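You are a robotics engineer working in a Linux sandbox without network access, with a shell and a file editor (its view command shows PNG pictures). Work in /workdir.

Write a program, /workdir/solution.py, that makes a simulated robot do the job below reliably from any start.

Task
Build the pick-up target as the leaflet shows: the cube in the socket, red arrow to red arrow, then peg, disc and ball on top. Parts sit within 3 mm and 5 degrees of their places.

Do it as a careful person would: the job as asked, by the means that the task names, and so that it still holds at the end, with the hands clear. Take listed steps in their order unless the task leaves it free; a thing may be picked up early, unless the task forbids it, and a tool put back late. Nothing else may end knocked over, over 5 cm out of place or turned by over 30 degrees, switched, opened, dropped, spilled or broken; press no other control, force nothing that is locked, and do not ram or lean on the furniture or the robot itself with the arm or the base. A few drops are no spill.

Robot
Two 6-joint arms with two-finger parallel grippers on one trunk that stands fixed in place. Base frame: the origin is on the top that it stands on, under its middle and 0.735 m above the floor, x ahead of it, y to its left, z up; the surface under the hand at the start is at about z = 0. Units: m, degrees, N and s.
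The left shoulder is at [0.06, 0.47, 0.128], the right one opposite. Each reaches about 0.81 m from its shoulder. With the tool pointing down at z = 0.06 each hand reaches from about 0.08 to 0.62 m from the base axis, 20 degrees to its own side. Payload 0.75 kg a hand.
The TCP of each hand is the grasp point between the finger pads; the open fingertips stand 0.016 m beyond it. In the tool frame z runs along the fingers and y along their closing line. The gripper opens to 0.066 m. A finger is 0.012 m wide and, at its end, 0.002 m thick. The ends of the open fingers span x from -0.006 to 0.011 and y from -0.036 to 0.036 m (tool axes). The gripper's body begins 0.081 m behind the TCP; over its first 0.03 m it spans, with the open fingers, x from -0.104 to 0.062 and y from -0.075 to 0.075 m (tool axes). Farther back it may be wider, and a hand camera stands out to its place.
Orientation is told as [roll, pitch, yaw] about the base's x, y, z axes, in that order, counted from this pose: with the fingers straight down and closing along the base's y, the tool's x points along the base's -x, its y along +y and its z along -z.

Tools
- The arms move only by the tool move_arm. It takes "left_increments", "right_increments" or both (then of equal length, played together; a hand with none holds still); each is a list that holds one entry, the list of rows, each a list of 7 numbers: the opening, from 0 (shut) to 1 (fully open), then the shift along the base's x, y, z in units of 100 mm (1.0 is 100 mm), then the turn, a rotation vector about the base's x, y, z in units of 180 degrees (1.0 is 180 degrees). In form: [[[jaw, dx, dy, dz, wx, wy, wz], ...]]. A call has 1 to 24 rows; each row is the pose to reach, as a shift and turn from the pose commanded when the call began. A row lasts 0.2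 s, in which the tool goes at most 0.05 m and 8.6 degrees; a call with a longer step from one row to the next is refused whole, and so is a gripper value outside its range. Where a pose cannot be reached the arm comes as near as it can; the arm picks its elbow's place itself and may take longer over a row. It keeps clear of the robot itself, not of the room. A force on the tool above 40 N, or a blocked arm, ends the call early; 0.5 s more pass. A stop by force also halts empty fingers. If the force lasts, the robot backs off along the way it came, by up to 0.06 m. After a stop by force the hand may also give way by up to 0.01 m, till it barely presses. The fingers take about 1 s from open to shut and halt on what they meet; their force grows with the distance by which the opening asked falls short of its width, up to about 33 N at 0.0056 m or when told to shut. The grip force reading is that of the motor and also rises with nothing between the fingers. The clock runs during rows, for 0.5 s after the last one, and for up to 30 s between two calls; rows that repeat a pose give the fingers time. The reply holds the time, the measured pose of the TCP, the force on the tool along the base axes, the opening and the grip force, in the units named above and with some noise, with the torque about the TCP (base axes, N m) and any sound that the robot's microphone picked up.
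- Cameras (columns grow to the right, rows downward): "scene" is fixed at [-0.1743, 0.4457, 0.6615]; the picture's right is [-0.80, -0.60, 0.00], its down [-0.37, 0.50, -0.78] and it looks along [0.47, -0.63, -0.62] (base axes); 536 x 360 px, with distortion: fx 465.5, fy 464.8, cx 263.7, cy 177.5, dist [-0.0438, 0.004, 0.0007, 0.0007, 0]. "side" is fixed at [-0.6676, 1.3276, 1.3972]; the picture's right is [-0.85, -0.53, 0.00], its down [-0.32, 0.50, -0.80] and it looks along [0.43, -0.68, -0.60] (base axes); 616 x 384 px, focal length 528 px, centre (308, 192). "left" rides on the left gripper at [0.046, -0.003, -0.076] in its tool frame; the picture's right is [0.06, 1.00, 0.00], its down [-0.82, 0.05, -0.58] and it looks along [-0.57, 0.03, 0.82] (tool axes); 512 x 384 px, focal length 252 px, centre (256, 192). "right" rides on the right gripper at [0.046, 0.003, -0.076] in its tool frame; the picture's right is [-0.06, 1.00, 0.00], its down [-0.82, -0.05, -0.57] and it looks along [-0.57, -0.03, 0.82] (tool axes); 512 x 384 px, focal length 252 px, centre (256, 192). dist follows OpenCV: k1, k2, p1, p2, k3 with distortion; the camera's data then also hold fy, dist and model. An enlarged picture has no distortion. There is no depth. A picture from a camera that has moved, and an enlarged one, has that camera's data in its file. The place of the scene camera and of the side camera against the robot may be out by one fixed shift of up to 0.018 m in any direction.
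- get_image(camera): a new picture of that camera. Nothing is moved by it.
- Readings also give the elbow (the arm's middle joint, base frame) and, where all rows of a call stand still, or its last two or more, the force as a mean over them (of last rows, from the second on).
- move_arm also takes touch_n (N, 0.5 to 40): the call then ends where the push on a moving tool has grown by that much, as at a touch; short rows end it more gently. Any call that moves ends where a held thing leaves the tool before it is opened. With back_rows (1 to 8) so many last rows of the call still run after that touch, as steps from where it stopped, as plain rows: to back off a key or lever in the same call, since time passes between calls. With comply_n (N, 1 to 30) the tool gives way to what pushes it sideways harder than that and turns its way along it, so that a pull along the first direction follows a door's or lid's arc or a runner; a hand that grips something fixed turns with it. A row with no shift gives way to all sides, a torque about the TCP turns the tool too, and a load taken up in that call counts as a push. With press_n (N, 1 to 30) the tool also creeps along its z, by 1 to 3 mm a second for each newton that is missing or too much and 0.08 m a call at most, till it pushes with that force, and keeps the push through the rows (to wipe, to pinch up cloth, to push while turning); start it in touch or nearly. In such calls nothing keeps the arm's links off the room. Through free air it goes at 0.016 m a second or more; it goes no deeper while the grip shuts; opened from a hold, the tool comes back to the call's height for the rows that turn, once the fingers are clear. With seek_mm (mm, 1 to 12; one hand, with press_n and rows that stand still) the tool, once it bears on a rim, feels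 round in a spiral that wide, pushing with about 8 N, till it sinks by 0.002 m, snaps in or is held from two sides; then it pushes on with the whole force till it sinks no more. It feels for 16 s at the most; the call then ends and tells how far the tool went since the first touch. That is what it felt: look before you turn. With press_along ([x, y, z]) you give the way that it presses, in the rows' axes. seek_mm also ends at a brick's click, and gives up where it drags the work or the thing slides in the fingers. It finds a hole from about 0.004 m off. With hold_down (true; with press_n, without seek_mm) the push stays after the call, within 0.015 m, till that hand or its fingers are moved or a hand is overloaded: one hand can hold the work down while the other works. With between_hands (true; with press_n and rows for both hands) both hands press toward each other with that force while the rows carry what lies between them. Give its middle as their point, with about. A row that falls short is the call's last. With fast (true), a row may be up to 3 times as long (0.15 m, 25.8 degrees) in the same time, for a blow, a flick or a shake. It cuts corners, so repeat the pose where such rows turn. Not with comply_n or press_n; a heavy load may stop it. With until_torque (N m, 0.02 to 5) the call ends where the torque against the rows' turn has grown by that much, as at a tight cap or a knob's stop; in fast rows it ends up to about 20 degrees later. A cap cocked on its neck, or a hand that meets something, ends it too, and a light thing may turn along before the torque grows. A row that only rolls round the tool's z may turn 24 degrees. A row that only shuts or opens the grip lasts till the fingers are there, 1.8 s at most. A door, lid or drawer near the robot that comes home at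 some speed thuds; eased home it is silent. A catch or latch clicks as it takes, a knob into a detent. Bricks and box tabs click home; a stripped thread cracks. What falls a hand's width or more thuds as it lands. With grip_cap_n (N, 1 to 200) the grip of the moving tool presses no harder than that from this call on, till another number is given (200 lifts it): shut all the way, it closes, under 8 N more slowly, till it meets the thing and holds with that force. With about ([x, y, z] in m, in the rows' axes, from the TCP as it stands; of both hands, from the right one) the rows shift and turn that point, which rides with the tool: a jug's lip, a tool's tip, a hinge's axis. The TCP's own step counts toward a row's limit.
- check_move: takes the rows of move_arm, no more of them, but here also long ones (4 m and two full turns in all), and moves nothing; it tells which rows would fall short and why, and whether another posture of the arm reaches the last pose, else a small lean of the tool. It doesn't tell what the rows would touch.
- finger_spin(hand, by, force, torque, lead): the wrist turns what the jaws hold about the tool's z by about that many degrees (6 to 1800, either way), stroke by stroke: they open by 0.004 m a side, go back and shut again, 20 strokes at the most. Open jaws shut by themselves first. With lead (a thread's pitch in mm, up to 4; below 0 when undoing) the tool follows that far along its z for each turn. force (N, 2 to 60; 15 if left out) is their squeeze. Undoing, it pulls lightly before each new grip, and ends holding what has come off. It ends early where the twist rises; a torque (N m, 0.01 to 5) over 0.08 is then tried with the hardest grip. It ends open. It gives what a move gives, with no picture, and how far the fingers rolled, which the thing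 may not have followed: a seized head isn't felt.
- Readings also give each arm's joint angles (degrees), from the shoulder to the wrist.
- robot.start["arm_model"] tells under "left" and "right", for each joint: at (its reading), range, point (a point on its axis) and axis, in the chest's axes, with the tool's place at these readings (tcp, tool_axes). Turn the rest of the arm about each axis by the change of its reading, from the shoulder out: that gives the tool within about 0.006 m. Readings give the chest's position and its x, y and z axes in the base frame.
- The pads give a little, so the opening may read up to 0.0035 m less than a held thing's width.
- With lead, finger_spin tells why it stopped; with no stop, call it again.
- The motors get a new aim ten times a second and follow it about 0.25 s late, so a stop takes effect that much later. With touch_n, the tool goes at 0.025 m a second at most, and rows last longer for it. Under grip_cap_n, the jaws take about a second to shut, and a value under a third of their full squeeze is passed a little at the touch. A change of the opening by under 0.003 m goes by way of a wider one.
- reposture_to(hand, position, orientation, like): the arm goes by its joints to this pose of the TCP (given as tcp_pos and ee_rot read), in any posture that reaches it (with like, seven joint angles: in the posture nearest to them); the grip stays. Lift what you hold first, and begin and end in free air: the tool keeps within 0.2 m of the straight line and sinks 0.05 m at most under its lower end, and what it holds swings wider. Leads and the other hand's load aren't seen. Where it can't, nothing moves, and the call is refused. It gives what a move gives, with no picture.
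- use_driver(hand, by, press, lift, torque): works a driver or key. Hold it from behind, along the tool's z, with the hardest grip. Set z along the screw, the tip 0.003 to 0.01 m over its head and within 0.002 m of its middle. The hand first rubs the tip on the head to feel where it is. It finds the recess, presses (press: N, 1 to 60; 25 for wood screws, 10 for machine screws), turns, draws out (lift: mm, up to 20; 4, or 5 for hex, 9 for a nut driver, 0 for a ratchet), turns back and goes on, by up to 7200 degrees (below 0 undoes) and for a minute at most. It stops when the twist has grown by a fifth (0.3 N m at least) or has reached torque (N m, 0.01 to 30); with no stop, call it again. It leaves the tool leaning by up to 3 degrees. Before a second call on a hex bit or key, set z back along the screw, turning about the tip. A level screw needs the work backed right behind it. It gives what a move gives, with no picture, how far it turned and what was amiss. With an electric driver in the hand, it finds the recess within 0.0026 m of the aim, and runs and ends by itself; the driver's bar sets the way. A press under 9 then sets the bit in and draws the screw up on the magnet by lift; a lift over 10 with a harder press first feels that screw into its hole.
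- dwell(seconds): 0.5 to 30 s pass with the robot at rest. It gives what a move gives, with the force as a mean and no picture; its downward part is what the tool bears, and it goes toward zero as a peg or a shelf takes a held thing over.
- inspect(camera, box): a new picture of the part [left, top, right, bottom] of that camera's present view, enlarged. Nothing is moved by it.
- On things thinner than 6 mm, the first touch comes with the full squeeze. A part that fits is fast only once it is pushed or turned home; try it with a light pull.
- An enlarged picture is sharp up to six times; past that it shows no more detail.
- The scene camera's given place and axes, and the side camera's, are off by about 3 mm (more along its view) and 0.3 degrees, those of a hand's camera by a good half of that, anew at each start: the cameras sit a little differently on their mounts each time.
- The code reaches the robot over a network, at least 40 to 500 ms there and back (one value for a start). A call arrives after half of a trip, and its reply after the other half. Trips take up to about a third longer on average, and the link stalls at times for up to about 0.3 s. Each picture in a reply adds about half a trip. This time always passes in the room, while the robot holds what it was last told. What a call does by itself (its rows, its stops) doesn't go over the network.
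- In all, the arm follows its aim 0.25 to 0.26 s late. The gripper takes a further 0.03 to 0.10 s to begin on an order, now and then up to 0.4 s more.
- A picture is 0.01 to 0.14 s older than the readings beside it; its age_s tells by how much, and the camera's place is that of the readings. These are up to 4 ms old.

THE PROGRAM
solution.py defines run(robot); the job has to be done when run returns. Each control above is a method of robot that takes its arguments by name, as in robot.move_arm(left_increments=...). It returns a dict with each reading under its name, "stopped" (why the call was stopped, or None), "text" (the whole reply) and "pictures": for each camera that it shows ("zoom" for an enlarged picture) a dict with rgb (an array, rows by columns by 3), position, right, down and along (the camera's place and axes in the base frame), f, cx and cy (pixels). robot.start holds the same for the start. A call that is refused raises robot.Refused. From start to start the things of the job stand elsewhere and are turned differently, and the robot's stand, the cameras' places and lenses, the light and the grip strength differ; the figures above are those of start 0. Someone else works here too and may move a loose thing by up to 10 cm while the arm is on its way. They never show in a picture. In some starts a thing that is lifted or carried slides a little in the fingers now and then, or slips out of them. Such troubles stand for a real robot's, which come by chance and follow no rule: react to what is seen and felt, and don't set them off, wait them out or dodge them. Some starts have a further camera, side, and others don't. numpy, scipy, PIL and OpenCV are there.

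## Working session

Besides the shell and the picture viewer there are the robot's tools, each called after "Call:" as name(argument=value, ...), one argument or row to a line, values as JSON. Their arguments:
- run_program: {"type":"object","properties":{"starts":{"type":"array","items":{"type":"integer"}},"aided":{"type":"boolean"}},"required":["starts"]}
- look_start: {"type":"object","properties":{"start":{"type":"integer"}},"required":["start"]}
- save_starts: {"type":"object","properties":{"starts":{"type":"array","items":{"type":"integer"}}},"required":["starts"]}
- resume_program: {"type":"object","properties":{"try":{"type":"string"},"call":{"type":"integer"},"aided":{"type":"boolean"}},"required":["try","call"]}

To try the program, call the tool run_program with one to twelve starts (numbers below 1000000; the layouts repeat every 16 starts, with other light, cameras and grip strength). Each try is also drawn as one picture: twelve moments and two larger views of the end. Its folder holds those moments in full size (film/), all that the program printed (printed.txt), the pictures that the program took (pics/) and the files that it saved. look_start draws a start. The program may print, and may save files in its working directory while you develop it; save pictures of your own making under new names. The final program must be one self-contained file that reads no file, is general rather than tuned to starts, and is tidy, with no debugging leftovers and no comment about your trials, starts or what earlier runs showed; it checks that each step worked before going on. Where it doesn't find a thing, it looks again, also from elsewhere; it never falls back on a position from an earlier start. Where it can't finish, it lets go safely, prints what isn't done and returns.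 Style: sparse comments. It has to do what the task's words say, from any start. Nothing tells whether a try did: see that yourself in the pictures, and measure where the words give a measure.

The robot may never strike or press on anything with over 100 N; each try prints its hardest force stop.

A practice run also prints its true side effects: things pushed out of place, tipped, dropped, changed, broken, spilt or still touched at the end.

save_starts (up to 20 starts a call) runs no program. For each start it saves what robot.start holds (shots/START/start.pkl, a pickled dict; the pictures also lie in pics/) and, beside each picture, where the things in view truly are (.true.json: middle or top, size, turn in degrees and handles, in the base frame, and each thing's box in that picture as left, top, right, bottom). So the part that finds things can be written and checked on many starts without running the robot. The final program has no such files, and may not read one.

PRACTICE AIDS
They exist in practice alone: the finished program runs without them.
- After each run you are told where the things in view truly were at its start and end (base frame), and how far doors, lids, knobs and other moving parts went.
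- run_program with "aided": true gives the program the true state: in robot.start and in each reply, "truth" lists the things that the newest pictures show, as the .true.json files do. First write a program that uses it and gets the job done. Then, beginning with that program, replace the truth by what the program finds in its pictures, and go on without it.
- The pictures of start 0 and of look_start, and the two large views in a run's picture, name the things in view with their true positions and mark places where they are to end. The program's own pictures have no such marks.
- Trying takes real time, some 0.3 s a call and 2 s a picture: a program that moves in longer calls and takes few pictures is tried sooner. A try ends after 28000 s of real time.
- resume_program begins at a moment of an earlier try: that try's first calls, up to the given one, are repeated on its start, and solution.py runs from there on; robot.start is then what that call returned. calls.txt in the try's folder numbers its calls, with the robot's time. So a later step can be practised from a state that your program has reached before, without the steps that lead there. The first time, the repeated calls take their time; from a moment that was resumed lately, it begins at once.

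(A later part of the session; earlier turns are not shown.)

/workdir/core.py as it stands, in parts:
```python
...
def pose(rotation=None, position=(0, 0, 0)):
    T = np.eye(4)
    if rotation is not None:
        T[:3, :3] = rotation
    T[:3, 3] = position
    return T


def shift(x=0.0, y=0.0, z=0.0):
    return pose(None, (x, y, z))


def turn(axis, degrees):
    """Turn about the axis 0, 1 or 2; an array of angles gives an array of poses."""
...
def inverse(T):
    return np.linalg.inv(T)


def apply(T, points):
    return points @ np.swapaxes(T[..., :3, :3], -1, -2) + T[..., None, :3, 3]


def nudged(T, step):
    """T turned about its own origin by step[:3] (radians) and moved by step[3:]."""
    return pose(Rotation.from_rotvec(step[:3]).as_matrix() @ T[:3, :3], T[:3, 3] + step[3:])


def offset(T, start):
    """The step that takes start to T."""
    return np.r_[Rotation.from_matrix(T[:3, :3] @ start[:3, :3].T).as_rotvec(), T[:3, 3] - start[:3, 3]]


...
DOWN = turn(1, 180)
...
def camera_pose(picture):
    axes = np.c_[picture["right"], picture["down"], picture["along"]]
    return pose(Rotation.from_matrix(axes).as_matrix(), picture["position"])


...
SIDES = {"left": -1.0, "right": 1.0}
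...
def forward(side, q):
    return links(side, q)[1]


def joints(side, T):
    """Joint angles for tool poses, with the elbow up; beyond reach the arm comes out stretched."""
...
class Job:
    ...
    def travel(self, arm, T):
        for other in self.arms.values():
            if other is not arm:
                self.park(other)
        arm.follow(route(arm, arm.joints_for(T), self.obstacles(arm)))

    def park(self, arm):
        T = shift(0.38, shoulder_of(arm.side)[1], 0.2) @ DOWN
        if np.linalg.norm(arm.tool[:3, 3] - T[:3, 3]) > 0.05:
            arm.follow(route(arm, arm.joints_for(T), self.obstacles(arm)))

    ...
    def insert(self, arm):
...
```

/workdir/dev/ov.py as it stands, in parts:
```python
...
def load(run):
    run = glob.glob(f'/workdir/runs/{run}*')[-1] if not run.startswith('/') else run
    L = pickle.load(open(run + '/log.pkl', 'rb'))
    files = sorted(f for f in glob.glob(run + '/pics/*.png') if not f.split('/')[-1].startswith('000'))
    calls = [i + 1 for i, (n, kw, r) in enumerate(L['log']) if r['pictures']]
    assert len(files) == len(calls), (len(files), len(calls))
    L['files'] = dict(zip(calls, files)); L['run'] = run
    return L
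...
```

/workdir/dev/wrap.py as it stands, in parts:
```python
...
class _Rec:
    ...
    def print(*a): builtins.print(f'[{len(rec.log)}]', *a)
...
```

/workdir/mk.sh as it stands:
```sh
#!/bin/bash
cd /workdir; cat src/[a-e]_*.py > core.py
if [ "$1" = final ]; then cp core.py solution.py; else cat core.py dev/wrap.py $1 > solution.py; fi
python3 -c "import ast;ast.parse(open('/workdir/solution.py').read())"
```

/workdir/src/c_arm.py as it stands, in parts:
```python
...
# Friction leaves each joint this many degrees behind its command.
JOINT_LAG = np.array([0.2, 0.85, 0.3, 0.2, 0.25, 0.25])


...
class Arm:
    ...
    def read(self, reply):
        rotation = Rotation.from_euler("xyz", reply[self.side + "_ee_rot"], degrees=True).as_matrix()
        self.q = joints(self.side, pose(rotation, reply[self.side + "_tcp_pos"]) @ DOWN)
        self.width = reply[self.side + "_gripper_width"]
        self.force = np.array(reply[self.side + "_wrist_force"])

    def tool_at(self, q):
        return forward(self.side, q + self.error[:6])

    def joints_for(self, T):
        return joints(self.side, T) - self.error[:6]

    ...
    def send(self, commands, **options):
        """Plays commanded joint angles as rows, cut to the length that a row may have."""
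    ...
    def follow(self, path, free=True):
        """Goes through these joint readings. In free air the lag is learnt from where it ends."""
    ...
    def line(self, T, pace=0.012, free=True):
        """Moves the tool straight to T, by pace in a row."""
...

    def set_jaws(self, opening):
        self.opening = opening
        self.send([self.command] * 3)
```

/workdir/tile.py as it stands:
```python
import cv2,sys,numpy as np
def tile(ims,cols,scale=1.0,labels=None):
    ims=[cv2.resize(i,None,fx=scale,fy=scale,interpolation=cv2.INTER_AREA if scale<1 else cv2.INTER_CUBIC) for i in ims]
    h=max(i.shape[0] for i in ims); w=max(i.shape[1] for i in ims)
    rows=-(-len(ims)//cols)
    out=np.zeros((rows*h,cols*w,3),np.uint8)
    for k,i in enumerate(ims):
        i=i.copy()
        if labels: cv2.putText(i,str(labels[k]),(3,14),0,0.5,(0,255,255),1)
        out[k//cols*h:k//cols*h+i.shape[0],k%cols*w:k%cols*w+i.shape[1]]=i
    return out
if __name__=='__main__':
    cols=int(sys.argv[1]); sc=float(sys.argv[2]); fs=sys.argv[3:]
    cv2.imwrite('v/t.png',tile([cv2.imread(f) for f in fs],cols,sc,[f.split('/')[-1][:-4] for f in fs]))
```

```bash
cd /workdir && cat > dev/creep2.py <<'EOF'
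import sys; sys.path.insert(0,'/workdir/dev')
from ov import *
np.set_printoptions(precision=2,suppress=True,linewidth=200)
L=load(sys.argv[1])
def rd(r,side):
    R=Rotation.from_euler('xyz',r[side+'_ee_rot'],degrees=True).as_matrix()
    return pose(R,r[side+'_tcp_pos'])@DOWN
for s in SIDES:
    M=inverse(rd(L['start'],s))@camera_pose(L['start']['pictures'][s]); print('start',s,M[:3,3]*1000, L['start']['pictures'][s]['position'].tolist())
for i,(n,kw,r) in enumerate(L['log']):
    if n=='move_arm': s=[k for k in kw if 'incr' in k][0].split('_')[0]
    if n in('move_arm','dwell'):
        last=r; print(i+1,n,s,r['time_s'],rd(r,s)[:3,3]*1000,joints(s,rd(r,s)),r[s+'_joint angles'])
    else:
        p=list(r['pictures'].values())[0]; M=inverse(rd(last,s))@camera_pose(p); print(i+1,n,'            mount',M[:3,3]*1000,M[:3,2]*100, p['position'].tolist())
EOF
python3 dev/creep2.py 009
```

```text
start left [ 47.28  -3.27 -75.95] [0.33, 0.1758, 0.2915]
start right [ 46.51   3.94 -76.48] [0.3257, -0.1847, 0.2916]
1 move_arm right 2.7 [ 380.4 -471.3  203.1] [ -0.42  -7.24 103.04   0.3   84.    -0.35] [-0.4, -7.2, 0.0, 103.0, 0.3, 84.1, -0.4]
2 move_arm left 5.7 [248.8 -49.1 143.3] [70.54 36.86 51.41 -1.46 84.58 10.  ] [70.5, 36.9, 0.0, 51.4, -1.4, 84.6, 9.9]
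3 inspect             mount [ 46.47  -3.92 -75.83] [-57.47   3.38  81.77] [0.2178, -0.0026, 0.2126]
4 dwell left 7.1 [248.9 -49.4 143.3] [70.51 36.84 51.45 -1.39 84.44 10.07] [70.5, 36.9, 0.0, 51.4, -1.4, 84.5, 10.0]
5 inspect             mount [ 46.49  -3.99 -75.83] [-57.37   3.43  81.84] [0.2178, -0.0028, 0.2125]
6 dwell left 8.4 [248.9 -49.5 143.3] [70.52 36.87 51.41 -1.39 84.46 10.07] [70.5, 36.9, 0.0, 51.3, -1.4, 84.5, 10.0]
7 inspect             mount [ 46.53  -3.85 -75.83] [-57.39   3.43  81.82] [0.2179, -0.0028, 0.2125]
8 dwell left 9.8 [249.  -49.6 143.2] [70.51 36.9  51.36 -1.39 84.47 10.06] [70.5, 36.9, 0.0, 51.3, -1.4, 84.5, 10.0]
9 get_image             mount [ 46.58  -3.94 -75.84] [-57.42   3.43  81.8 ] [0.2179, -0.0029, 0.2124]
10 dwell left 12.7 [249.3 -50.  143.1] [70.5  36.94 51.32 -1.4  84.37 10.06] [70.5, 37.0, 0.0, 51.3, -1.4, 84.5, 10.0]
11 move_arm left 13.9 [250.8 -50.1 127.7] [70.37 36.81 54.52 -1.46 81.01 10.8 ] [70.4, 36.8, 0.0, 54.5, -1.4, 81.1, 10.8]
12 dwell left 15.1 [250.9 -50.  127.8] [70.36 36.79 54.53 -1.46 81.01 10.79] [70.4, 36.8, 0.0, 54.5, -1.4, 81.1, 10.8]
13 dwell left 16.2 [250.9 -49.9 128. ] [70.36 36.76 54.54 -1.46 81.03 10.79] [70.4, 36.8, 0.0, 54.5, -1.4, 81.1, 10.8]
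14 dwell left 17.4 [250.8 -49.8 128.2] [70.36 36.73 54.57 -1.46 81.04 10.79] [70.4, 36.7, 0.0, 54.6, -1.5, 81.1, 10.8]
15 inspect             mount [ 46.46  -3.67 -76.01] [-57.42   3.45  81.8 ] [0.2192, -0.003, 0.1972]
16 move_arm left 19.7 [250.8 -49.4 167.3] [70.34 37.14 46.36 -1.42 88.83 10.48] [70.3, 37.2, 0.0, 46.2, -1.4, 89.0, 10.5]
17 dwell left 20.8 [250.7 -49.5 167.4] [70.36 37.16 46.3  -1.43 88.87 10.49] [70.4, 37.3, 0.0, 46.1, -1.4, 89.0, 10.5]
18 dwell left 22.0 [250.7 -49.6 167.5] [70.36 37.2  46.22 -1.43 88.91 10.49] [70.4, 37.3, 0.0, 46.0, -1.4, 89.0, 10.5]
19 dwell left 23.1 [250.6 -49.7 167.5] [70.37 37.22 46.19 -1.43 88.93 10.51] [70.4, 37.3, 0.0, 46.0, -1.4, 89.0, 10.5]
20 inspect             mount [ 46.3   -3.87 -75.89] [-57.41   3.42  81.81] [0.219, -0.0031, 0.2364]
21 move_arm left 27.4 [250.6 148.5 156.5] [ 54.96   4.21  99.03   8.43  77.12 -96.91] [55.0, 4.2, 0.0, 99.1, 8.3, 77.1, -96.9]
22 inspect             mount [ 45.36  -2.76 -75.57] [-57.36   3.36  81.84] [0.2971, 0.1793, 0.2248]
23 dwell left 28.8 [250.6 148.6 156.6] [ 54.95   4.19  99.03   8.42  77.14 -96.92] [55.0, 4.2, 0.0, 99.1, 8.3, 77.1, -97.0]
24 inspect             mount [ 45.27  -2.81 -75.56] [-57.37   3.36  81.84] [0.297, 0.1794, 0.2249]
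25 dwell left 30.1 [250.5 148.7 156.7] [ 54.96   4.16  99.05   8.42  77.15 -96.91] [55.0, 4.1, 0.0, 99.1, 8.4, 77.1, -97.0]
26 inspect             mount [ 45.41  -2.85 -75.58] [-57.37   3.37  81.84] [0.297, 0.1796, 0.225]
27 dwell left 31.5 [250.4 148.8 156.7] [ 54.96   4.13  99.08   8.42  77.14 -96.91] [55.0, 4.1, 0.0, 99.1, 8.4, 77.1, -97.0]
28 get_image             mount [ 45.41  -2.85 -75.58] [-57.38   3.36  81.83] [0.2969, 0.1797, 0.225]
29 dwell left 34.3 [250.3 149.3 156.4] [ 54.93   4.06  99.23   8.43  77.07 -96.95] [54.9, 4.1, 0.0, 99.2, 8.4, 77.1, -97.0]
30 move_arm left 36.0 [250.5 149.5 129.1] [ 54.94   6.14 101.95   8.46  73.44 -97.83] [55.0, 6.1, 0.0, 102.0, 8.4, 73.4, -97.8]
31 dwell left 37.1 [250.5 149.5 128.7] [ 54.94   6.16 102.     8.47  73.37 -97.84] [55.0, 6.1, 0.0, 102.0, 8.4, 73.4, -97.8]
32 dwell left 38.3 [250.4 149.7 128.2] [ 54.94   6.21 102.04   8.46  73.37 -97.75] [55.0, 6.2, 0.0, 102.1, 8.4, 73.3, -97.8]
33 dwell left 39.4 [250.3 149.8 128. ] [ 54.94   6.19 102.1    8.46  73.32 -97.75] [55.0, 6.2, 0.0, 102.1, 8.4, 73.3, -97.8]
34 inspect             mount [ 45.38  -2.79 -75.92] [-57.36   3.31  81.84] [0.2977, 0.1792, 0.1967]
35 move_arm left 41.9 [250.2 150.3 172.5] [ 55.08   3.48  96.79   7.89  80.35 -95.98] [55.1, 3.5, 0.0, 96.8, 7.9, 80.3, -96.0]
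36 dwell left 43.1 [250.3 150.2 173. ] [ 55.07   3.43  96.76   7.9   80.34 -95.98] [55.1, 3.4, 0.0, 96.8, 7.9, 80.3, -96.0]
37 dwell left 44.2 [250.3 150.1 173.2] [ 55.08   3.43  96.71   7.9   80.38 -95.96] [55.1, 3.4, 0.0, 96.7, 7.9, 80.3, -96.0]
38 dwell left 45.5 [250.3 149.9 173.6] [ 55.1    3.39  96.69   7.91  80.34 -95.94] [55.1, 3.4, 0.0, 96.7, 7.9, 80.4, -96.0]
39 inspect             mount [ 45.46  -2.8  -76.19] [-57.45   3.42  81.78] [0.2965, 0.1806, 0.2429]
40 move_arm left 51.2 [381.  456.5 201.4] [  2.2   -7.23 103.36   0.34  83.39  -3.94] [2.3, -7.2, 0.0, 103.4, 0.3, 83.4, -3.9]
41 move_arm left 52.0 [379.  469.8 202.9] [  0.04  -7.7  103.57   0.    83.63  -0.17] [0.0, -7.7, 0.0, 103.6, 0.0, 83.6, -0.3]
42 move_arm right 56.9 [244.2  49.  141.2] [70.95 36.76 51.95 -1.37 84.52 10.61] [71.0, 36.7, 0.0, 52.0, -1.4, 84.5, 10.6]
43 inspect             mount [ 45.22   3.45 -75.99] [-57.43  -3.43  81.79] [0.2144, 0.0038, 0.2112]
44 dwell right 58.3 [244.5  49.1 141.3] [70.93 36.72 52.01 -1.38 84.41 10.59] [70.9, 36.8, 0.0, 51.9, -1.4, 84.5, 10.6]
45 inspect             mount [ 45.19   3.63 -76.08] [-57.33  -3.43  81.86] [0.2145, 0.0039, 0.2113]
46 dwell right 59.7 [244.6  49.3 141.4] [70.93 36.78 51.88 -1.38 84.47 10.59] [70.9, 36.8, 0.0, 51.9, -1.4, 84.5, 10.6]
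47 inspect             mount [ 45.28   3.58 -75.99] [-57.36  -3.43  81.84] [0.2146, 0.004, 0.2113]
48 dwell right 61.1 [244.7  49.4 141.5] [70.92 36.82 51.8  -1.38 84.52 10.58] [70.9, 36.8, 0.0, 51.8, -1.4, 84.5, 10.6]
49 get_image             mount [ 45.28   3.58 -75.99] [-57.39  -3.42  81.82] [0.2147, 0.0041, 0.2114]
50 dwell right 64.0 [244.7  49.7 141.4] [70.94 36.9  51.67 -1.39 84.57 10.69] [70.9, 36.9, 0.0, 51.7, -1.4, 84.5, 10.6]
51 move_arm right 65.3 [251.   50.3 129.4] [70.42 36.9  54.04 -1.64 81.43 10.67] [70.4, 36.9, 0.0, 54.0, -1.6, 81.5, 10.6]
52 dwell right 66.4 [251.7  50.4 127.8] [70.33 36.89 54.37 -1.54 80.99 10.57] [70.4, 36.9, 0.0, 54.4, -1.6, 81.0, 10.6]
53 dwell right 67.5 [251.7  50.3 127.9] [70.32 36.86 54.4  -1.54 80.99 10.57] [70.4, 36.9, 0.0, 54.4, -1.6, 81.0, 10.6]
54 dwell right 68.7 [251.7  50.2 128. ] [70.32 36.83 54.43 -1.54 80.99 10.56] [70.4, 36.8, 0.0, 54.5, -1.6, 81.0, 10.6]
55 inspect             mount [ 45.47   3.65 -75.98] [-57.45  -3.48  81.77] [0.2206, 0.0041, 0.197]
56 move_arm right 71.2 [249.9  50.  165.3] [70.38 37.57 45.94 -1.23 89.19 10.31] [70.4, 37.6, 0.0, 45.9, -1.2, 89.2, 10.3]
57 dwell right 72.3 [249.9  50.1 165.4] [70.39 37.61 45.86 -1.23 89.23 10.32] [70.4, 37.6, 0.0, 45.9, -1.2, 89.2, 10.3]
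58 dwell right 73.5 [249.9  50.2 165.4] [70.39 37.64 45.81 -1.23 89.26 10.32] [70.4, 37.6, 0.0, 45.8, -1.2, 89.3, 10.3]
59 dwell right 74.7 [249.9  50.3 165.5] [70.4  37.56 45.94 -1.25 89.11 10.33] [70.4, 37.6, 0.0, 45.8, -1.2, 89.3, 10.3]
60 inspect             mount [ 45.31   3.56 -76.16] [-57.33  -3.37  81.86] [0.2195, 0.0045, 0.2351]
61 move_arm right 78.8 [ 252.7 -148.6  154.3] [ 54.9    4.4   99.18   8.04  76.62 -96.74] [54.9, 4.3, 0.0, 99.3, 8.0, 76.6, -96.8]
62 inspect             mount [ 45.6    2.09 -75.92] [-57.44  -3.42  81.79] [0.2992, -0.179, 0.2233]
63 dwell right 80.2 [ 252.4 -148.8  154.2] [ 54.92   4.34  99.27   8.04  76.58 -96.73] [54.9, 4.3, 0.0, 99.3, 8.0, 76.6, -96.8]
64 inspect             mount [ 45.76   1.99 -76.04] [-57.45  -3.42  81.78] [0.2991, -0.1792, 0.2233]
65 dwell right 81.6 [ 252.3 -148.9  154.2] [ 54.92   4.31  99.3    8.04  76.58 -96.72] [54.9, 4.3, 0.0, 99.4, 8.0, 76.6, -96.8]
66 inspect             mount [ 45.81   2.07 -76.05] [-57.46  -3.42  81.78] [0.299, -0.1794, 0.2233]
67 dwell right 82.9 [ 252.2 -149.1  154.2] [ 54.91   4.27  99.36   8.04  76.57 -96.73] [54.9, 4.2, 0.0, 99.4, 8.0, 76.6, -96.8]
68 get_image             mount [ 45.76   1.99 -76.04] [-57.47  -3.43  81.77] [0.2989, -0.1795, 0.2233]
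69 dwell right 85.8 [ 252.  -149.6  154.2] [ 54.89   4.18  99.48   8.04  76.54 -96.75] [54.9, 4.2, 0.0, 99.5, 8.0, 76.5, -96.8]
70 move_arm right 87.4 [ 249.2 -149.8  128.1] [ 55.1    5.67 102.76   8.46  72.52 -97.32] [55.1, 5.7, 0.0, 102.7, 8.4, 72.5, -97.4]
71 dwell right 88.6 [ 249.1 -149.9  127.8] [ 55.11   5.66 102.83   8.46  72.46 -97.32] [55.1, 5.7, 0.0, 102.8, 8.4, 72.5, -97.4]
72 dwell right 89.7 [ 249.  -150.   127.6] [ 55.11   5.71 102.8    8.45  72.53 -97.31] [55.1, 5.7, 0.0, 102.8, 8.4, 72.5, -97.4]
73 dwell right 90.9 [ 249.1 -150.1  127.4] [ 55.09   5.72 102.83   8.45  72.5  -97.34] [55.1, 5.7, 0.0, 102.8, 8.4, 72.5, -97.4]
74 inspect             mount [ 45.76   1.68 -76.  ] [-57.41  -3.37  81.81] [0.2968, -0.1795, 0.1962]
75 move_arm right 93.4 [ 249.2 -151.2  172.5] [ 55.02   3.21  97.15   8.11  80.22 -96.29] [55.0, 3.2, 0.0, 97.2, 8.1, 80.2, -96.3]
76 dwell right 94.5 [ 249.6 -150.8  173.5] [ 55.     3.21  96.95   8.11  80.32 -96.28] [55.0, 3.2, 0.0, 97.0, 8.1, 80.3, -96.3]
77 dwell right 95.7 [ 249.7 -150.7  173.9] [ 54.99   3.16  96.94   8.12  80.28 -96.28] [55.0, 3.2, 0.0, 97.0, 8.1, 80.3, -96.3]
78 dwell right 96.8 [ 249.7 -150.8  174.2] [ 54.98   3.13  96.91   8.12  80.34 -96.28] [55.0, 3.1, 0.0, 96.9, 8.1, 80.3, -96.3]
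79 inspect             mount [ 45.7    1.44 -75.91] [-57.46  -3.48  81.77] [0.297, -0.1805, 0.243]
```

```bash
cd /workdir && cat > dev/tau.py <<'EOF'
import sys; sys.path.insert(0,'/workdir/dev')
from ov import *
np.set_printoptions(precision=2,suppress=True,linewidth=220)
def rd(r,side):
    R=Rotation.from_euler('xyz',r[side+'_ee_rot'],degrees=True).as_matrix()
    return pose(R,r[side+'_tcp_pos'])@DOWN
def jac(side,q):
    T=forward(side,q)
    return np.array([offset(forward(side,q+0.01*e),T) for e in np.eye(6)])/np.radians(0.01)
def data(L,side):
    cmd=rd(L['start'],side); out=[]
    for i,(n,kw,r) in enumerate(L['log']):
        if n=='move_arm' and side+'_increments' in kw:
            row=np.array(kw[side+'_increments'][0][-1]); cmd=nudged(cmd,np.r_[row[4:]*np.pi,row[1:4]/10])
        elif n!='dwell': continue
        q=joints(side,rd(r,side)); tau=jac(side,q)@np.r_[r[side+'_torque'],r[side+'_wrist_force']]
        out.append((i+1,q,cmd.copy(),tau))
    return out
if __name__=='__main__':
  for run in sys.argv[1:]:
    L=load(run)
    for side in SIDES:
        D=data(L,side); Q=np.array([d[1] for d in D]); C=np.array([d[2] for d in D]); TAU=np.array([d[3] for d in D])
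        def res(x,full=False):
            c=np.array([joints(side,pose(c[:3,:3]@Rotation.from_rotvec(x[:3]/100).as_matrix(),c[:3,3]+x[3:6]/1000)) for c in C]); e=c-Q
            r=e+TAU*x[6:12]-x[12:18]
            return (e,r) if full else r.ravel()
        x=least_squares(res,np.r_[np.zeros(6),np.ones(6),np.zeros(6)],loss='soft_l1',f_scale=0.1).x
        e,r=res(x,True)
        print(run,side,'off',x[:6],'deg/Nm',x[6:12],'c',x[12:],'rms',r.std(0),'mad',np.median(np.abs(r),0),'range',np.percentile(TAU,[3,97],axis=0).round(2).tolist())
        if len(sys.argv)==2:
            for d,a,b in zip(D,e,r): print(d[0],d[1],'e',a,'tau',d[3],'r',b)
EOF
python3 dev/tau.py 007 008 009; python3 dev/tau.py 008 | head -60
```

```text
007 left off [  1.37  -0.73 -13.67   2.12  -0.03   6.03] deg/Nm [ 0.07  0.09  0.16  0.32 -0.04  2.43] c [-0.2  -0.17 -0.39 -0.02 -0.16  7.6 ] rms [0.18 0.58 0.21 0.18 0.17 0.26] mad [0.1  0.08 0.16 0.09 0.16 0.19] range [[-0.38, -1.96, -2.83, -0.17, -1.93, -0.06], [0.44, 1.63, 3.09, 0.21, 2.28, 0.04]]
007 right off [-1.87 -1.23  0.76  2.12 -0.77  0.04] deg/Nm [ 0.65  0.03  0.09 -0.41 -0.04 -0.66] c [-0.44 -0.47  0.86  0.26 -1.4   0.12] rms [0.09 0.48 0.15 0.15 0.23 0.25] mad [0.08 0.13 0.12 0.13 0.14 0.2 ] range [[-0.43, -1.12, -2.0, -0.15, -1.61, -0.01], [0.19, 1.39, 3.1, 0.1, 2.09, 0.05]]
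008 left off [ 1.25 -1.46  0.25  0.92  0.21  8.41] deg/Nm [ 0.33  0.24  0.19  0.49 -0.1  -0.92] c [-0.11 -0.82 -0.49 -0.01  0.09 -0.24] rms [0.16 0.72 0.29 0.17 0.32 0.2 ] mad [0.09 0.42 0.18 0.11 0.19 0.13] range [[-0.42, -5.81, -3.8, -0.15, -2.93, -0.05], [0.4, 2.29, 3.4, 0.2, 2.3, 0.05]]
008 right off [ -1.25  -1.23 -15.2    1.07  -0.97   6.94] deg/Nm [ 0.07  0.25  0.19  0.05 -0.1  -1.3 ] c [-0.19 -0.73 -0.33  0.12 -0.01 -8.99] rms [0.1  0.65 0.24 0.12 0.25 0.17] mad [0.07 0.49 0.14 0.09 0.14 0.12] range [[-0.38, -4.03, -3.32, -0.2, -2.16, -0.06], [0.45, 2.16, 3.17, 0.24, 1.92, 0.06]]
009 left off [ 1.56 -1.31 -3.29  1.1  -0.26  0.68] deg/Nm [ 0.23 -0.1   0.15 -0.17 -0.08  0.9 ] c [-0.17 -0.45  0.34  0.05 -1.08  1.82] rms [0.15 0.53 0.16 0.1  0.14 0.14] mad [0.1  0.22 0.08 0.02 0.06 0.08] range [[-0.49, -0.93, -3.27, -0.23, -2.62, -0.04], [0.44, 1.8, 3.25, 0.23, 2.5, 0.03]]
009 right off [-1.64 -1.21 17.02 -0.26 -0.25  9.67] deg/Nm [ 0.02 -0.51  0.28 -0.1  -0.14  1.74] c [-0.04 -1.25 -0.86  0.01  0.41  9.58] rms [0.08 0.58 0.24 0.1  0.2  0.17] mad [0.03 0.22 0.18 0.04 0.1  0.06] range [[-0.37, -1.37, -3.53, -0.18, -2.74, -0.04], [0.4, 1.68, 3.64, 0.16, 2.86, 0.03]]
008 left off [ 1.25 -1.46  0.25  0.92  0.21  8.41] deg/Nm [ 0.33  0.24  0.19  0.49 -0.1  -0.92] c [-0.11 -0.82 -0.49 -0.01  0.09 -0.24] rms [0.16 0.72 0.29 0.17 0.32 0.2 ] mad [0.09 0.42 0.18 0.11 0.19 0.13] range [[-0.42, -5.81, -3.8, -0.15, -2.93, -0.05], [0.4, 2.29, 3.4, 0.2, 2.3, 0.05]]
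14 [69.67 16.52 76.51  0.42 73.77 -0.15] e [ 0.02 -0.25 -0.38 -0.04 -0.32 -0.47] tau [-0.45 -0.86 -0.44 -0.22  0.22 -0.  ] r [-0.03  0.36  0.02 -0.14 -0.43 -0.22]
17 [70.83 30.46 60.58  1.63 81.25 57.91] e [ 0.07 -0.41 -1.04  0.21  0.38 -0.15] tau [-0.09  1.53  3.41 -0.14  2.21 -0.03] r [0.15 0.78 0.1  0.16 0.05 0.12]
19 [69.78  9.34 98.82  2.71 45.03 -4.52] e [-0.2  -1.84  0.06 -0.02 -0.26 -0.22] tau [-0.17 -0.33 -2.66 -0.08 -1.49 -0.03] r [-0.15 -1.1   0.03 -0.04 -0.2   0.05]
21 [ 69.37  30.08  61.14   2.03  81.25 -64.14] e [-0.24 -0.39 -1.09 -0.05  0.31 -0.64] tau [ 0.15  0.78  3.01 -0.04  2.21 -0.  ] r [-0.08  0.62 -0.01 -0.05 -0.02 -0.39]
23 [70.31 30.34 64.9   1.85 76.16 -3.69] e [-0.02 -0.69 -0.56  0.03  0.19  0.08] tau [-0.35 -1.4  -2.13 -0.15 -1.04  0.03] r [-0.03 -0.2  -0.48 -0.02  0.2   0.3 ]
25 [  0.26  -8.88 103.95   2.3   83.56  -3.5 ] e [-0.14 -1.02 -0.39 -0.13  0.42 -0.03] tau [ 0.15  0.04 -1.97  0.06 -1.52 -0.03] r [ 0.01 -0.19 -0.28 -0.08  0.48  0.24]
43 [ 55.88  -7.03 116.98   2.01  69.5  -88.7 ] e [ 0.22 -0.17 -0.28 -0.21  0.19 -0.11] tau [-0.37 -0.96 -1.18 -0.15 -0.04  0.03] r [ 0.21  0.43 -0.01 -0.28  0.1   0.11]
44 [  70.19   -6.54  120.03    1.49   66.23 -109.2 ] e [-0.08 -0.28  0.01  0.18 -0.03 -0.73] tau [-0.11 -0.86 -1.16  0.03 -0.08  0.02] r [-0.01  0.34  0.28  0.21 -0.12 -0.51]
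46 [  69.98   -3.54  124.01    2.15   59.14 -110.6 ] e [-0.38 -0.37  0.16  0.09 -0.15 -0.76] tau [ 0.19 -0.88 -1.09  0.08 -0.04 -0.  ] r [-0.21  0.25  0.44  0.15 -0.24 -0.52]
48 [  69.86    1.02  127.97    2.07   50.43 -111.03] e [-0.27 -0.31 -0.01 -0.13  0.04 -0.37] tau [ 0.15 -0.94 -0.91  0.13  0.03  0.01] r [-0.11  0.29  0.31 -0.05 -0.05 -0.14]
50 [  69.81    1.05  128.21    2.08   50.17 -111.2 ] e [-0.22 -0.33 -0.24 -0.14  0.3  -0.2 ] tau [ 0.19 -1.57 -0.85  0.25  0.4   0.06] r [-0.05  0.12  0.08  0.    0.17 -0.01]
51 [  69.76   -4.71  124.55    1.9    59.49 -111.08] e [-0.17 -1.22 -1.12  0.04  0.54 -0.3 ] tau [ 0.11  1.61  1.28 -0.04 -0.28 -0.02] r [-0.03 -0.01 -0.38  0.03  0.47 -0.04]
53 [69.99 34.27 64.68  2.28 80.54 30.24] e [ 0.07 -0.53 -0.93  0.11  0.2  -0.04] tau [-0.09  1.73  3.37 -0.12  1.95 -0.05] r [ 0.15  0.7   0.21  0.07 -0.09  0.25]
54 [70.15 43.69 50.18  2.26 85.5  65.81] e [ 0.02 -0.29 -1.5   0.11  0.63 -0.2 ] tau [-0.27  2.17  3.84 -0.09  2.63  0.06] r [ 0.04  1.06 -0.27  0.08  0.27 -0.02]
57 [70.59 43.81 53.23  0.26 81.87 66.55] e [ 0.2  -2.06 -0.35 -0.27  0.08  0.05] tau [-0.11  0.7  -0.64  0.01 -1.09  0.01] r [ 0.27 -1.07  0.02 -0.25  0.1   0.28]
60 [70.69 43.75 53.15  0.07 81.93 66.78] e [ 0.12 -1.99 -1.14 -0.08  0.02 -0.18] tau [-0.5   2.35  1.33 -0.12  0.14 -0.01] r [ 0.06 -0.61 -0.39 -0.12 -0.08  0.07]
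61 [70.74 44.59 52.26  0.03 82.07 66.83] e [ 0.08  0.04 -0.18 -0.04 -0.16 -0.23] tau [ 0.04 -3.42  0.44  0.04  2.05 -0.01] r [ 0.2   0.04  0.4  -0.   -0.46  0.03]
62 [70.73 44.53 51.12  0.07 83.18 66.52] e [ 0.08 -2.05 -0.9  -0.08  0.32 -0.27] tau [-0.08  2.37  1.51  0.02  0.12  0.  ] r [ 0.16 -0.66 -0.12 -0.06  0.22 -0.03]
63 [70.73 43.67 53.34  0.07 81.82 66.51] e [-0.33 -2.21 -0.51  0.27  0.32 -0.27] tau [-0.13  0.41 -1.43 -0.1  -1.68  0.02] r [-0.27 -1.29 -0.3   0.24  0.4  -0.04]
66 [70.7  43.64 53.64  0.27 81.1  66.56] e [-0.32 -2.59  0.26  0.14 -0.51 -0.31] tau [ 0.53 -0.3  -3.25  0.17 -2.9  -0.03] r [-0.03 -1.83  0.13  0.24 -0.3  -0.04]
67 [70.63 44.74 54.38  0.51 80.22 66.55] e [-0.25 -0.37 -0.4  -0.1   0.33 -0.3 ] tau [-0.03 -0.35  0.35  0.08  0.52 -0.01] r [-0.15  0.37  0.16 -0.05  0.18 -0.05]
68 [70.69 44.84 54.53  0.4  79.71 66.72] e [-0.3  -0.13  0.55  0.01 -0.67 -0.15] tau [ 0.   -7.67 -4.86  0.11 -0.69 -0.01] r [-0.19 -1.13  0.1   0.08 -0.69  0.1 ]
69 [70.68 44.82 54.59  0.4  79.67 66.71] e [-0.3  -0.08  0.45  0.01 -0.88 -0.14] tau [ 0.36 -6.   -1.97  0.14  1.12 -0.09] r [-0.07 -0.69  0.56  0.09 -1.09  0.18]
70 [70.63 45.29 55.12  0.41 78.89 66.86] e [-0.25 -0.56 -0.08 -0.01 -0.09 -0.29] tau [-0.08 -1.71 -1.18  0.04 -0.14 -0.01] r [-0.17 -0.14  0.18  0.03 -0.17 -0.04]
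71 [70.82 43.57 46.27  0.44 89.15 66.62] e [ 0.12 -2.38 -0.6   0.15  0.1  -0.42] tau [-0.16  2.06  0.98 -0.04 -0.25 -0.01] r [ 0.17 -1.06  0.08  0.14  0.03 -0.17]
76 [ -1.07  -8.57 103.58   2.44  83.37  -4.45] e [-0.13 -1.07 -0.2   0.03 -0.14 -0.24] tau [-0.03  0.06 -2.24  0.01 -1.38 -0.01] r [-0.03 -0.24 -0.14  0.05 -0.09  0.01]
115 [ 57.47  -6.22 123.85  -0.09  54.56  10.13] e [-0.04 -0.33  0.16 -0.25 -0.23 -0.19] tau [-0.02 -0.73 -0.5   0.08  0.23  0.04] r [ 0.06  0.32  0.55 -0.19 -0.35  0.02]
117 [ 56.69  -1.81 126.51  -0.02  47.28  10.1 ] e [-0.15 -0.19 -0.03 -0.58 -0.29  0.1 ] tau [-0.09 -0.91 -0.72  0.    0.11  0.01] r [-0.07  0.42  0.32 -0.56 -0.39  0.33]
119 [ 56.72  -1.74 126.12  -0.28  47.02  10.2 ] e [-0.18 -0.24 -0.89 -0.31 -0.04 -0.01] tau [0.14 0.11 2.06 0.13 1.21 0.04] r [-0.03  0.61  0.   -0.23 -0.26  0.2 ]
120 [ 56.57   4.01 128.54  -0.57  38.81   8.72] e [-0.19  0.01 -0.24 -0.3   0.12  0.06] tau [ 0.3  -0.98 -1.1   0.11 -0.16 -0.02] r [ 0.02  0.6   0.04 -0.23  0.04  0.31]
122 [ 56.51   4.22 128.53  -0.58  38.72   8.87] e [-0.13 -0.2  -0.23 -0.29  0.22 -0.1 ] tau [ 0.1  -2.12 -1.64  0.06 -0.07  0.  ] r [ 0.01  0.12 -0.06 -0.25  0.13  0.14]
123 [ 56.47  -2.21 124.8   -0.51  48.17   8.8 ] e [-0.09 -1.39 -0.88  0.38  0.3  -0.63] tau [-0.18  1.23  0.93 -0.11 -0.1   0.  ] r [-0.04 -0.27 -0.21  0.34  0.22 -0.39]
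125 [70.53 37.31 48.26  1.54 87.6   1.26] e [-0.23 -0.24 -1.4  -0.04  0.41 -0.24] tau [ 0.16  1.64  3.21 -0.03  2.36  0.  ] r [-0.06  0.98 -0.29 -0.04  0.08 -0.  ]
128 [70.31 33.99 57.03  1.19 79.54  1.18] e [-0.21 -2.41  0.26 -0.25 -0.59 -0.26] tau [ 0.15  0.15 -3.16  0.1  -2.96 -0.01] r [-0.06 -1.55  0.14 -0.19 -0.38 -0.  ]
131 [70.3  33.44 58.52  1.36 77.7   1.18] e [-0.2  -2.24 -0.03  0.06 -0.31 -0.27] tau [-0.01 -0.31 -3.72 -0.05 -3.19 -0.03] r [-0.09 -1.49 -0.26  0.05 -0.07  0.  ]
132 [70.24 33.73 58.9   1.5  76.93  0.98] e [-0.14  0.47 -0.34 -0.09  0.42 -0.07] tau [-0.18 -5.53 -3.36 -0.05 -0.17 -0.01] r [-0.09 -0.02 -0.5  -0.1   0.35  0.19]
133 [70.21 33.59 57.18  1.49 78.69  1.  ] e [-0.11 -2.14 -0.46 -0.07 -0.34 -0.08] tau [-0.12  2.06  1.33 -0.08  0.09  0.03] r [-0.04 -0.82  0.29 -0.09 -0.45  0.14]
134 [70.2  33.88 56.87  1.41 79.3   1.51] e [ 0.27 -0.29 -0.95 -0.41  0.28 -0.1 ] tau [ 0.33  0.67  2.1   0.16  1.62 -0.02] r [ 0.49  0.69 -0.06 -0.32  0.02  0.16]
137 [70.4  34.11 57.52  1.03 79.23  1.58] e [ 0.12 -0.25 -0.46 -0.04  0.34 -0.17] tau [ 0.43 -1.94 -1.07  0.23  0.06  0.01] r [ 0.37  0.11 -0.18  0.09  0.24  0.06]
138 [70.35 32.89 59.01  1.4  77.16  1.41] e [-0.23 -1.96 -0.44 -0.01 -0.1  -0.44] tau [-0.07 -1.11 -3.85 -0.1  -2.86 -0.02] r [-0.15 -1.4  -0.69 -0.04  0.1  -0.18]
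139 [70.16 33.04 59.24  1.55 76.88  1.18] e [-0.1  -0.29 -0.46 -0.16  0.16 -0.21] tau [ 0.12 -1.01 -0.24  0.09  0.31  0.03] r [ 0.05  0.29 -0.01 -0.1   0.03  0.  ]
140 [70.25 32.7  59.76  1.43 76.6   1.29] e [ 0.13 -1.89 -0.82 -0.03  0.45 -0.33] tau [ 0.08  0.73 -1.73  0.01 -1.96 -0.03] r [ 0.26 -0.89 -0.67 -0.01  0.56 -0.06]
141 [70.42 33.86 59.71  1.24 76.69  1.41] e [-0.03 -0.35 -0.71  0.14  0.33 -0.44] tau [ 0.04 -0.86  0.43  0.1   0.83  0.02] r [ 0.09  0.27 -0.14  0.21  0.15 -0.21]
142 [70.39 34.26 60.38  1.25 75.33  1.35] e [ 0.   -0.55 -0.04  0.14 -0.25 -0.38] tau [-0.08 -1.52 -1.32 -0.05 -0.34 -0.03] r [ 0.08 -0.09  0.2   0.13 -0.31 -0.11]
143 [70.39 34.27 60.46  1.25 75.24  1.34] e [ 0.   -0.56 -0.55  0.14 -0.3  -0.38] tau [ 0.27  0.19  2.24  0.    1.94 -0.05] r [ 0.2   0.31  0.38  0.16 -0.59 -0.09]
144 [70.41 34.31 60.41  1.23 74.75  1.35] e [-0.02 -0.6  -0.5   0.16  0.2  -0.39] tau [ 0.01 -0.88 -0.03 -0.06  0.46 -0.02] r [ 0.09  0.02 -0.02  0.15  0.06 -0.13]
145 [70.63 31.84 53.63  1.23 84.19  1.38] e [ 0.   -2.23 -0.79  0.16  0.12 -0.4 ] tau [ 0.15  2.2   1.01  0.04 -0.31 -0.02] r [ 0.16 -0.89 -0.11  0.19  0.06 -0.13]
150 [ -0.52  -8.4  102.97   1.86  83.24  -3.94] e [-0.47 -1.09 -0.22  0.18 -0.02 -0.53] tau [ 0.04  0.23 -1.73  0.04 -1.16 -0.03] r [-0.35 -0.21 -0.07  0.21  0.   -0.27]
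008 right off [ -1.25  -1.23 -15.2    1.07  -0.97   6.94] deg/Nm [ 0.07  0.25  0.19  0.05 -0.1  -1.3 ] c [-0.19 -0.73 -0.33  0.12 -0.01 -8.99] rms [0.1  0.65 0.24 0.12 0.25 0.17] mad [0.07 0.49 0.14 0.09 0.14 0.12] range [[-0.38, -4.03, -3.32, -0.2, -2.16, -0.06], [0.45, 2.16, 3.17, 0.24, 1.92, 0.06]]
13 [ -0.43  -7.37 103.16   0.4   83.91  -0.47] e [-0.09 -1.   -0.07 -0.22 -0.31 -8.82] tau [ 0.06  0.1  -2.14  0.09 -1.32  0.04] r [ 0.11 -0.25 -0.15 -0.33 -0.18  0.12]
26 [65.59 13.54 76.2   0.09 89.16  0.39] e [-0.2  -0.28 -0.76 -0.13  0.21 -8.85] tau [-0.07  0.75  2.87 -0.09  1.72 -0.02] r [-0.01  0.64  0.12 -0.25  0.05  0.17]
29 [ 65.74  18.11  79.91   3.33  77.54 -59.06] e [-0.07 -0.33  0.17 -0.06 -0.17 -8.94] tau [ 0.2  -1.91 -1.78  0.06 -0.33 -0.04] r [ 0.14 -0.08  0.16 -0.18 -0.13  0.1 ]
31 [ 66.7   -8.01 120.65   2.58  37.54   2.91] e [-0.09 -1.37  0.24  0.21 -0.43 -8.83] tau [-0.14  0.17 -2.36 -0.1  -1.29 -0.06] r [ 0.09 -0.59  0.11  0.09 -0.29  0.24]
33 [67.65 16.19 82.95  2.12 75.4  62.08] e [-0.08 -0.24 -0.9   0.17  0.3  -8.53] tau [-0.22  0.91  2.99 -0.11  1.69  0.04] r [0.1  0.72 0.   0.05 0.15 0.41]
35 [66.71 17.31 84.56  2.77 72.23  1.75] e [-0.36 -0.27 -0.13  0.2   0.15 -9.36] tau [ 0.2  -1.09 -1.32  0.07 -0.35  0.  ] r [-0.16  0.18 -0.05  0.09  0.19 -0.37]
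37 [ -0.08  -7.92 103.42   2.43  80.45   1.12] e [-0.32 -1.08 -0.02  0.13  0.12 -8.81] tau [-0.41 -0.21 -2.32 -0.13 -1.61 -0.01] r [-0.15 -0.4  -0.14  0.01  0.28  0.2 ]
77 [ 52.76 -13.12 120.05   3.57  60.97  -2.75] e [-0.05 -1.    0.03  0.06 -0.25 -8.94] tau [-0.12 -0.09 -2.36 -0.04 -1.32 -0.01] r [ 0.13 -0.3  -0.1  -0.06 -0.12  0.07]
79 [ 53.29  -9.73 123.79   3.29  54.54  -3.3 ] e [-0.16 -0.1   0.06 -0.03 -0.26 -8.91] tau [-0.05 -0.91 -1.17  0.07 -0.15  0.04] r [ 0.03  0.4   0.16 -0.15 -0.24  0.04]
81 [ 52.92  -9.73 123.93   3.77  54.34  -5.9 ] e [-0.37 -0.09 -0.08  0.18 -0.04 -9.06] tau [ 0.2  -0.81 -1.38  0.07 -0.35 -0.03] r [-0.16  0.43 -0.02  0.07 -0.   -0.02]
```

```bash
cd /workdir && python3 - <<'EOF'
p='src/c_arm.py'; s=open(p).read()
s=s.replace('''    def set_jaws(self, opening):''','''    def lowered(self, q, point, z):
        """The readings at which the shoulder alone has brought a point of the tool to the height z."""
        q = q.copy()
        for _ in range(2):
            here, there = apply(self.tool_at(q + np.outer((0, 0.1), SHOULDER)), point[None])[:, 0, 2]
            q += SHOULDER * 0.1 * (z - here) / (there - here)
        return q

    def set_jaws(self, opening):''')
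s=s.replace('''JOINT_LAG = np.array([0.2, 0.85, 0.3, 0.2, 0.25, 0.25])
''','''JOINT_LAG = np.array([0.2, 0.85, 0.4, 0.2, 0.28, 0.25])
SHOULDER = np.eye(6)[1]
''')
open(p,'w').write(s)
EOF
cat > dev/e5.py <<'EOF'
def _poise(arm, T, point, sideways, gap, mode, tries=14):
    aim = apply(T, point[None])[0]
    def landing(q):
        return apply(arm.tool_at(arm.lowered(q, point, aim[2])), point[None])[0, :2]
    for attempt in range(tries + 1):
        q = arm.q.copy()
        miss = aim[:2] - landing(q)
        height = apply(arm.tool, point[None])[0, 2] - aim[2]
        askew = np.degrees(np.linalg.norm(offset(T, arm.tool_at(arm.lowered(q, point, aim[2])))[:3])) > 1.0
        if np.hypot(*miss) < sideways and not askew or attempt == tries:
            return attempt
        if askew:
            want = arm.joints_for(T)
            q = np.where(np.abs(want - arm.lowered(q, point, aim[2])) > 0.25, want, q)
            q[1] = arm.q[1]
            miss = aim[:2] - landing(q)
        slopes = np.array([landing(q + 0.1 * np.eye(6)[j]) - landing(q) for j in (0, 2)]).T / 0.1
        step = np.linalg.solve(slopes, miss)
        size = np.abs(step) * np.linalg.norm(slopes, axis=0)
        q[[0, 2]] += step * ((size > 0.7 * sideways) | (size == size.max()))
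        if not 0.6 * gap < apply(arm.tool_at(q), point[None])[0, 2] - aim[2] < 2 * gap:
            q = arm.lowered(q, point, aim[2] + 1.3 * gap)
        arm.follow([q] * (1 if mode == 0 else 2))
        if mode == 2:
            arm.send([np.where(SHOULDER, arm.command, arm.q + arm.lead.mean(0))])
def _run(robot):
    job = Job(robot); rng = np.random.default_rng(1); point = np.array([0, 0, 0.04])
    for side, s in SIDES.items():
        arm = job.arms[side]
        for other in job.arms.values():
            if other is not arm: job.park(other)
        for (x, y, yaw) in ((0.25, 0.05 * s, 0), (0.25, -0.08 * s, 90 * s)):
            T0 = shift(x, y, 0.15) @ turn(2, yaw + 60 * s) @ turn(1, -8) @ DOWN
            job.travel(arm, shift(z=0.03) @ T0)
            for k in range(12):
                mode = k % 3
                T = shift(*rng.normal(0, 0.002, 2), -0.01) @ T0
                arm.line(shift(*rng.normal(0, 0.002, 2), 0.008) @ T, 0.006)
                n = _poise(arm, T, point, 0.0005, 0.004, mode)
                aim = apply(T, point[None])[0]
                goal = arm.lowered(arm.q, point, aim[2]); pred = apply(arm.tool_at(goal), point[None])[0]; q0 = arm.q
                if mode == 1: arm.command = arm.command.copy(); arm.send([np.where(SHOULDER, arm.command, arm.q + arm.lead.mean(0))]); q0 = arm.q
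                arm.follow([q0 + SHOULDER * (goal[1] - q0[1]) * i / 4 for i in range(1, 5)], False)
                got = apply(arm.tool, point[None])[0]
                print(side, y, 'mode', mode, 'n', n, 'pred', (pred - aim)[:2] * 1000, 'got', (got - aim) * 1000, 'dq', arm.q - goal, 'half', np.diff(arm.lead, axis=0)[0] / 2)
                arm.line(shift(z=0.03) @ T0)
EOF
./mk.sh dev/e5.py
```

```text
(no output)
```

Call:
run_program(
  starts=[8],
)

```text
start 8: the program ran to its end; ended at 631 s after 541 calls; force stops 0; side effects: none; picture: runs/010_start8/film.png
truly, at the start (base frame, m): drilled cube middle [0.162, 0.189, 0.025], turned 94.0 degrees; round peg middle [0.255, -0.212, 0.048], turned 90.0 degrees; cup disc middle [0.247, 0.195, 0.013], turned -7.0 degrees; hard ball middle [0.318, -0.159, 0.025], turned 150.0 degrees; leaflet middle [0.48, -0.077, 0.133], turned -93.0 degrees; tennis ball middle [0.565, -0.45, 0.033], turned -90.0 degrees; camera middle [0.535, 0.45, 0.044], turned -65.0 degrees; clipboard middle [0.365, -0.57, 0.009], turned -93.0 degrees
truly, at the end (base frame, m): drilled cube middle [0.162, 0.189, 0.025], turned 94.0 degrees; round peg middle [0.255, -0.212, 0.048], turned 90.0 degrees; cup disc middle [0.247, 0.195, 0.013], turned -7.0 degrees; hard ball middle [0.318, -0.159, 0.025], turned 150.0 degrees; camera middle [0.535, 0.45, 0.044], turned -65.0 degrees; leaflet middle [0.48, -0.077, 0.133], turned -93.0 degrees
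03 -0.17] got [ 0.43 -0.33  2.06] dq [-0.   -0.2  -0.02 -0.12  0.04 -0.08] half [0.12 0.91 0.2  0.1  0.37 0.17]
[377] right 0.05 mode 2 n 4 pred [-0.02  0.18] got [0.52 1.8  0.76] dq [ 0.02 -0.22  0.3  -0.05 -0.68 -0.06] half [0.15 0.9  0.12 0.08 0.34 0.16]
[385] right 0.05 mode 0 n 5 pred [-0.21 -0.01] got [-0.4  -0.33 -1.65] dq [-0.02  0.08  0.15  0.06 -0.07 -0.02] half [0.13 1.04 0.32 0.08 0.36 0.15]
[392] right 0.05 mode 1 n 3 pred [-0.03 -0.21] got [ 0.4   0.95 -0.09] dq [ 0.04 -0.16  0.35 -0.11 -0.62  0.07] half [0.12 0.88 0.45 0.08 0.4  0.17]
[397] right 0.05 mode 2 n 1 pred [0.11 0.41] got [ 0.42 -0.33 -0.46] dq [ 0.02  0.2  -0.28 -0.17  0.39  0.04] half [0.12 0.89 0.52 0.08 0.39 0.17]
[404] right -0.08 mode 0 n 3 pred [-0.37  0.04] got [ 0.06 -0.55 -0.69] dq [-0.2   0.05  0.09  0.21 -0.01 -0.29] half [0.19 0.78 0.55 0.1  0.38 0.17]
[409] right -0.08 mode 1 n 1 pred [-0.08 -0.13] got [0.55 0.56 1.29] dq [ 0.03 -0.23  0.08 -0.09 -0.3  -0.02] half [0.19 0.77 0.53 0.1  0.35 0.15]
[440] right -0.08 mode 2 n 14 pred [-0.32 -0.16] got [-0.32  0.05  0.06] dq [ 0.01 -0.06  0.07  0.01 -0.13  0.06] half [0.12 0.68 0.26 0.07 0.3  0.08]
[445] right -0.08 mode 0 n 2 pred [-0.26  0.06] got [-1.44 -0.27 -0.19] dq [ 0.   -0.1   0.2   0.21 -0.03 -0.  ] half [0.15 0.67 0.29 0.14 0.28 0.16]
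[450] right -0.08 mode 1 n 1 pred [0.36 0.05] got [0.28 0.14 1.01] dq [-0.04 -0.17  0.07  0.1  -0.07 -0.04] half [0.13 0.62 0.3  0.14 0.23 0.12]
[469] right -0.08 mode 2 n 8 pred [0.43 0.1 ] got [-0.45 -0.94 -0.76] dq [-0.03  0.12 -0.02  0.1   0.34 -0.04] half [0.1  0.76 0.36 0.14 0.39 0.13]
[477] right -0.08 mode 0 n 5 pred [0.03 0.31] got [0.49 1.38 2.08] dq [-0.04 -0.14 -0.19  0.11 -0.02 -0.12] half [0.1  0.75 0.26 0.14 0.38 0.13]
[483] right -0.08 mode 1 n 2 pred [0.28 0.38] got [0.62 0.79 0.53] dq [-0.02 -0.06 -0.02  0.01 -0.09 -0.03] half [0.08 0.76 0.34 0.14 0.36 0.11]
[498] right -0.08 mode 2 n 6 pred [-0.17  0.27] got [-0.4  -0.55 -0.29] dq [-0.03 -0.01  0.07 -0.    0.12 -0.11] half [0.09 0.74 0.37 0.14 0.3  0.1 ]
[503] right -0.08 mode 0 n 2 pred [-0.05 -0.09] got [-0.72 -0.37 -1.58] dq [-0.16  0.1   0.21  0.42 -0.11 -0.36] half [0.14 0.75 0.38 0.21 0.24 0.11]
[509] right -0.08 mode 1 n 2 pred [0.09 0.1 ] got [-0.05  0.2  -0.68] dq [-0.03  0.06  0.06  0.1  -0.07 -0.05] half [0.17 0.75 0.42 0.24 0.24 0.18]
[540] right -0.08 mode 2 n 14 pred [0.08 0.01] got [0.95 0.44 1.47] dq [ 0.04 -0.19 -0.03 -0.2  -0.14  0.03] half [0.17 0.76 0.34 0.23 0.24 0.19]
[541] cpu 3 sim 630.8
```

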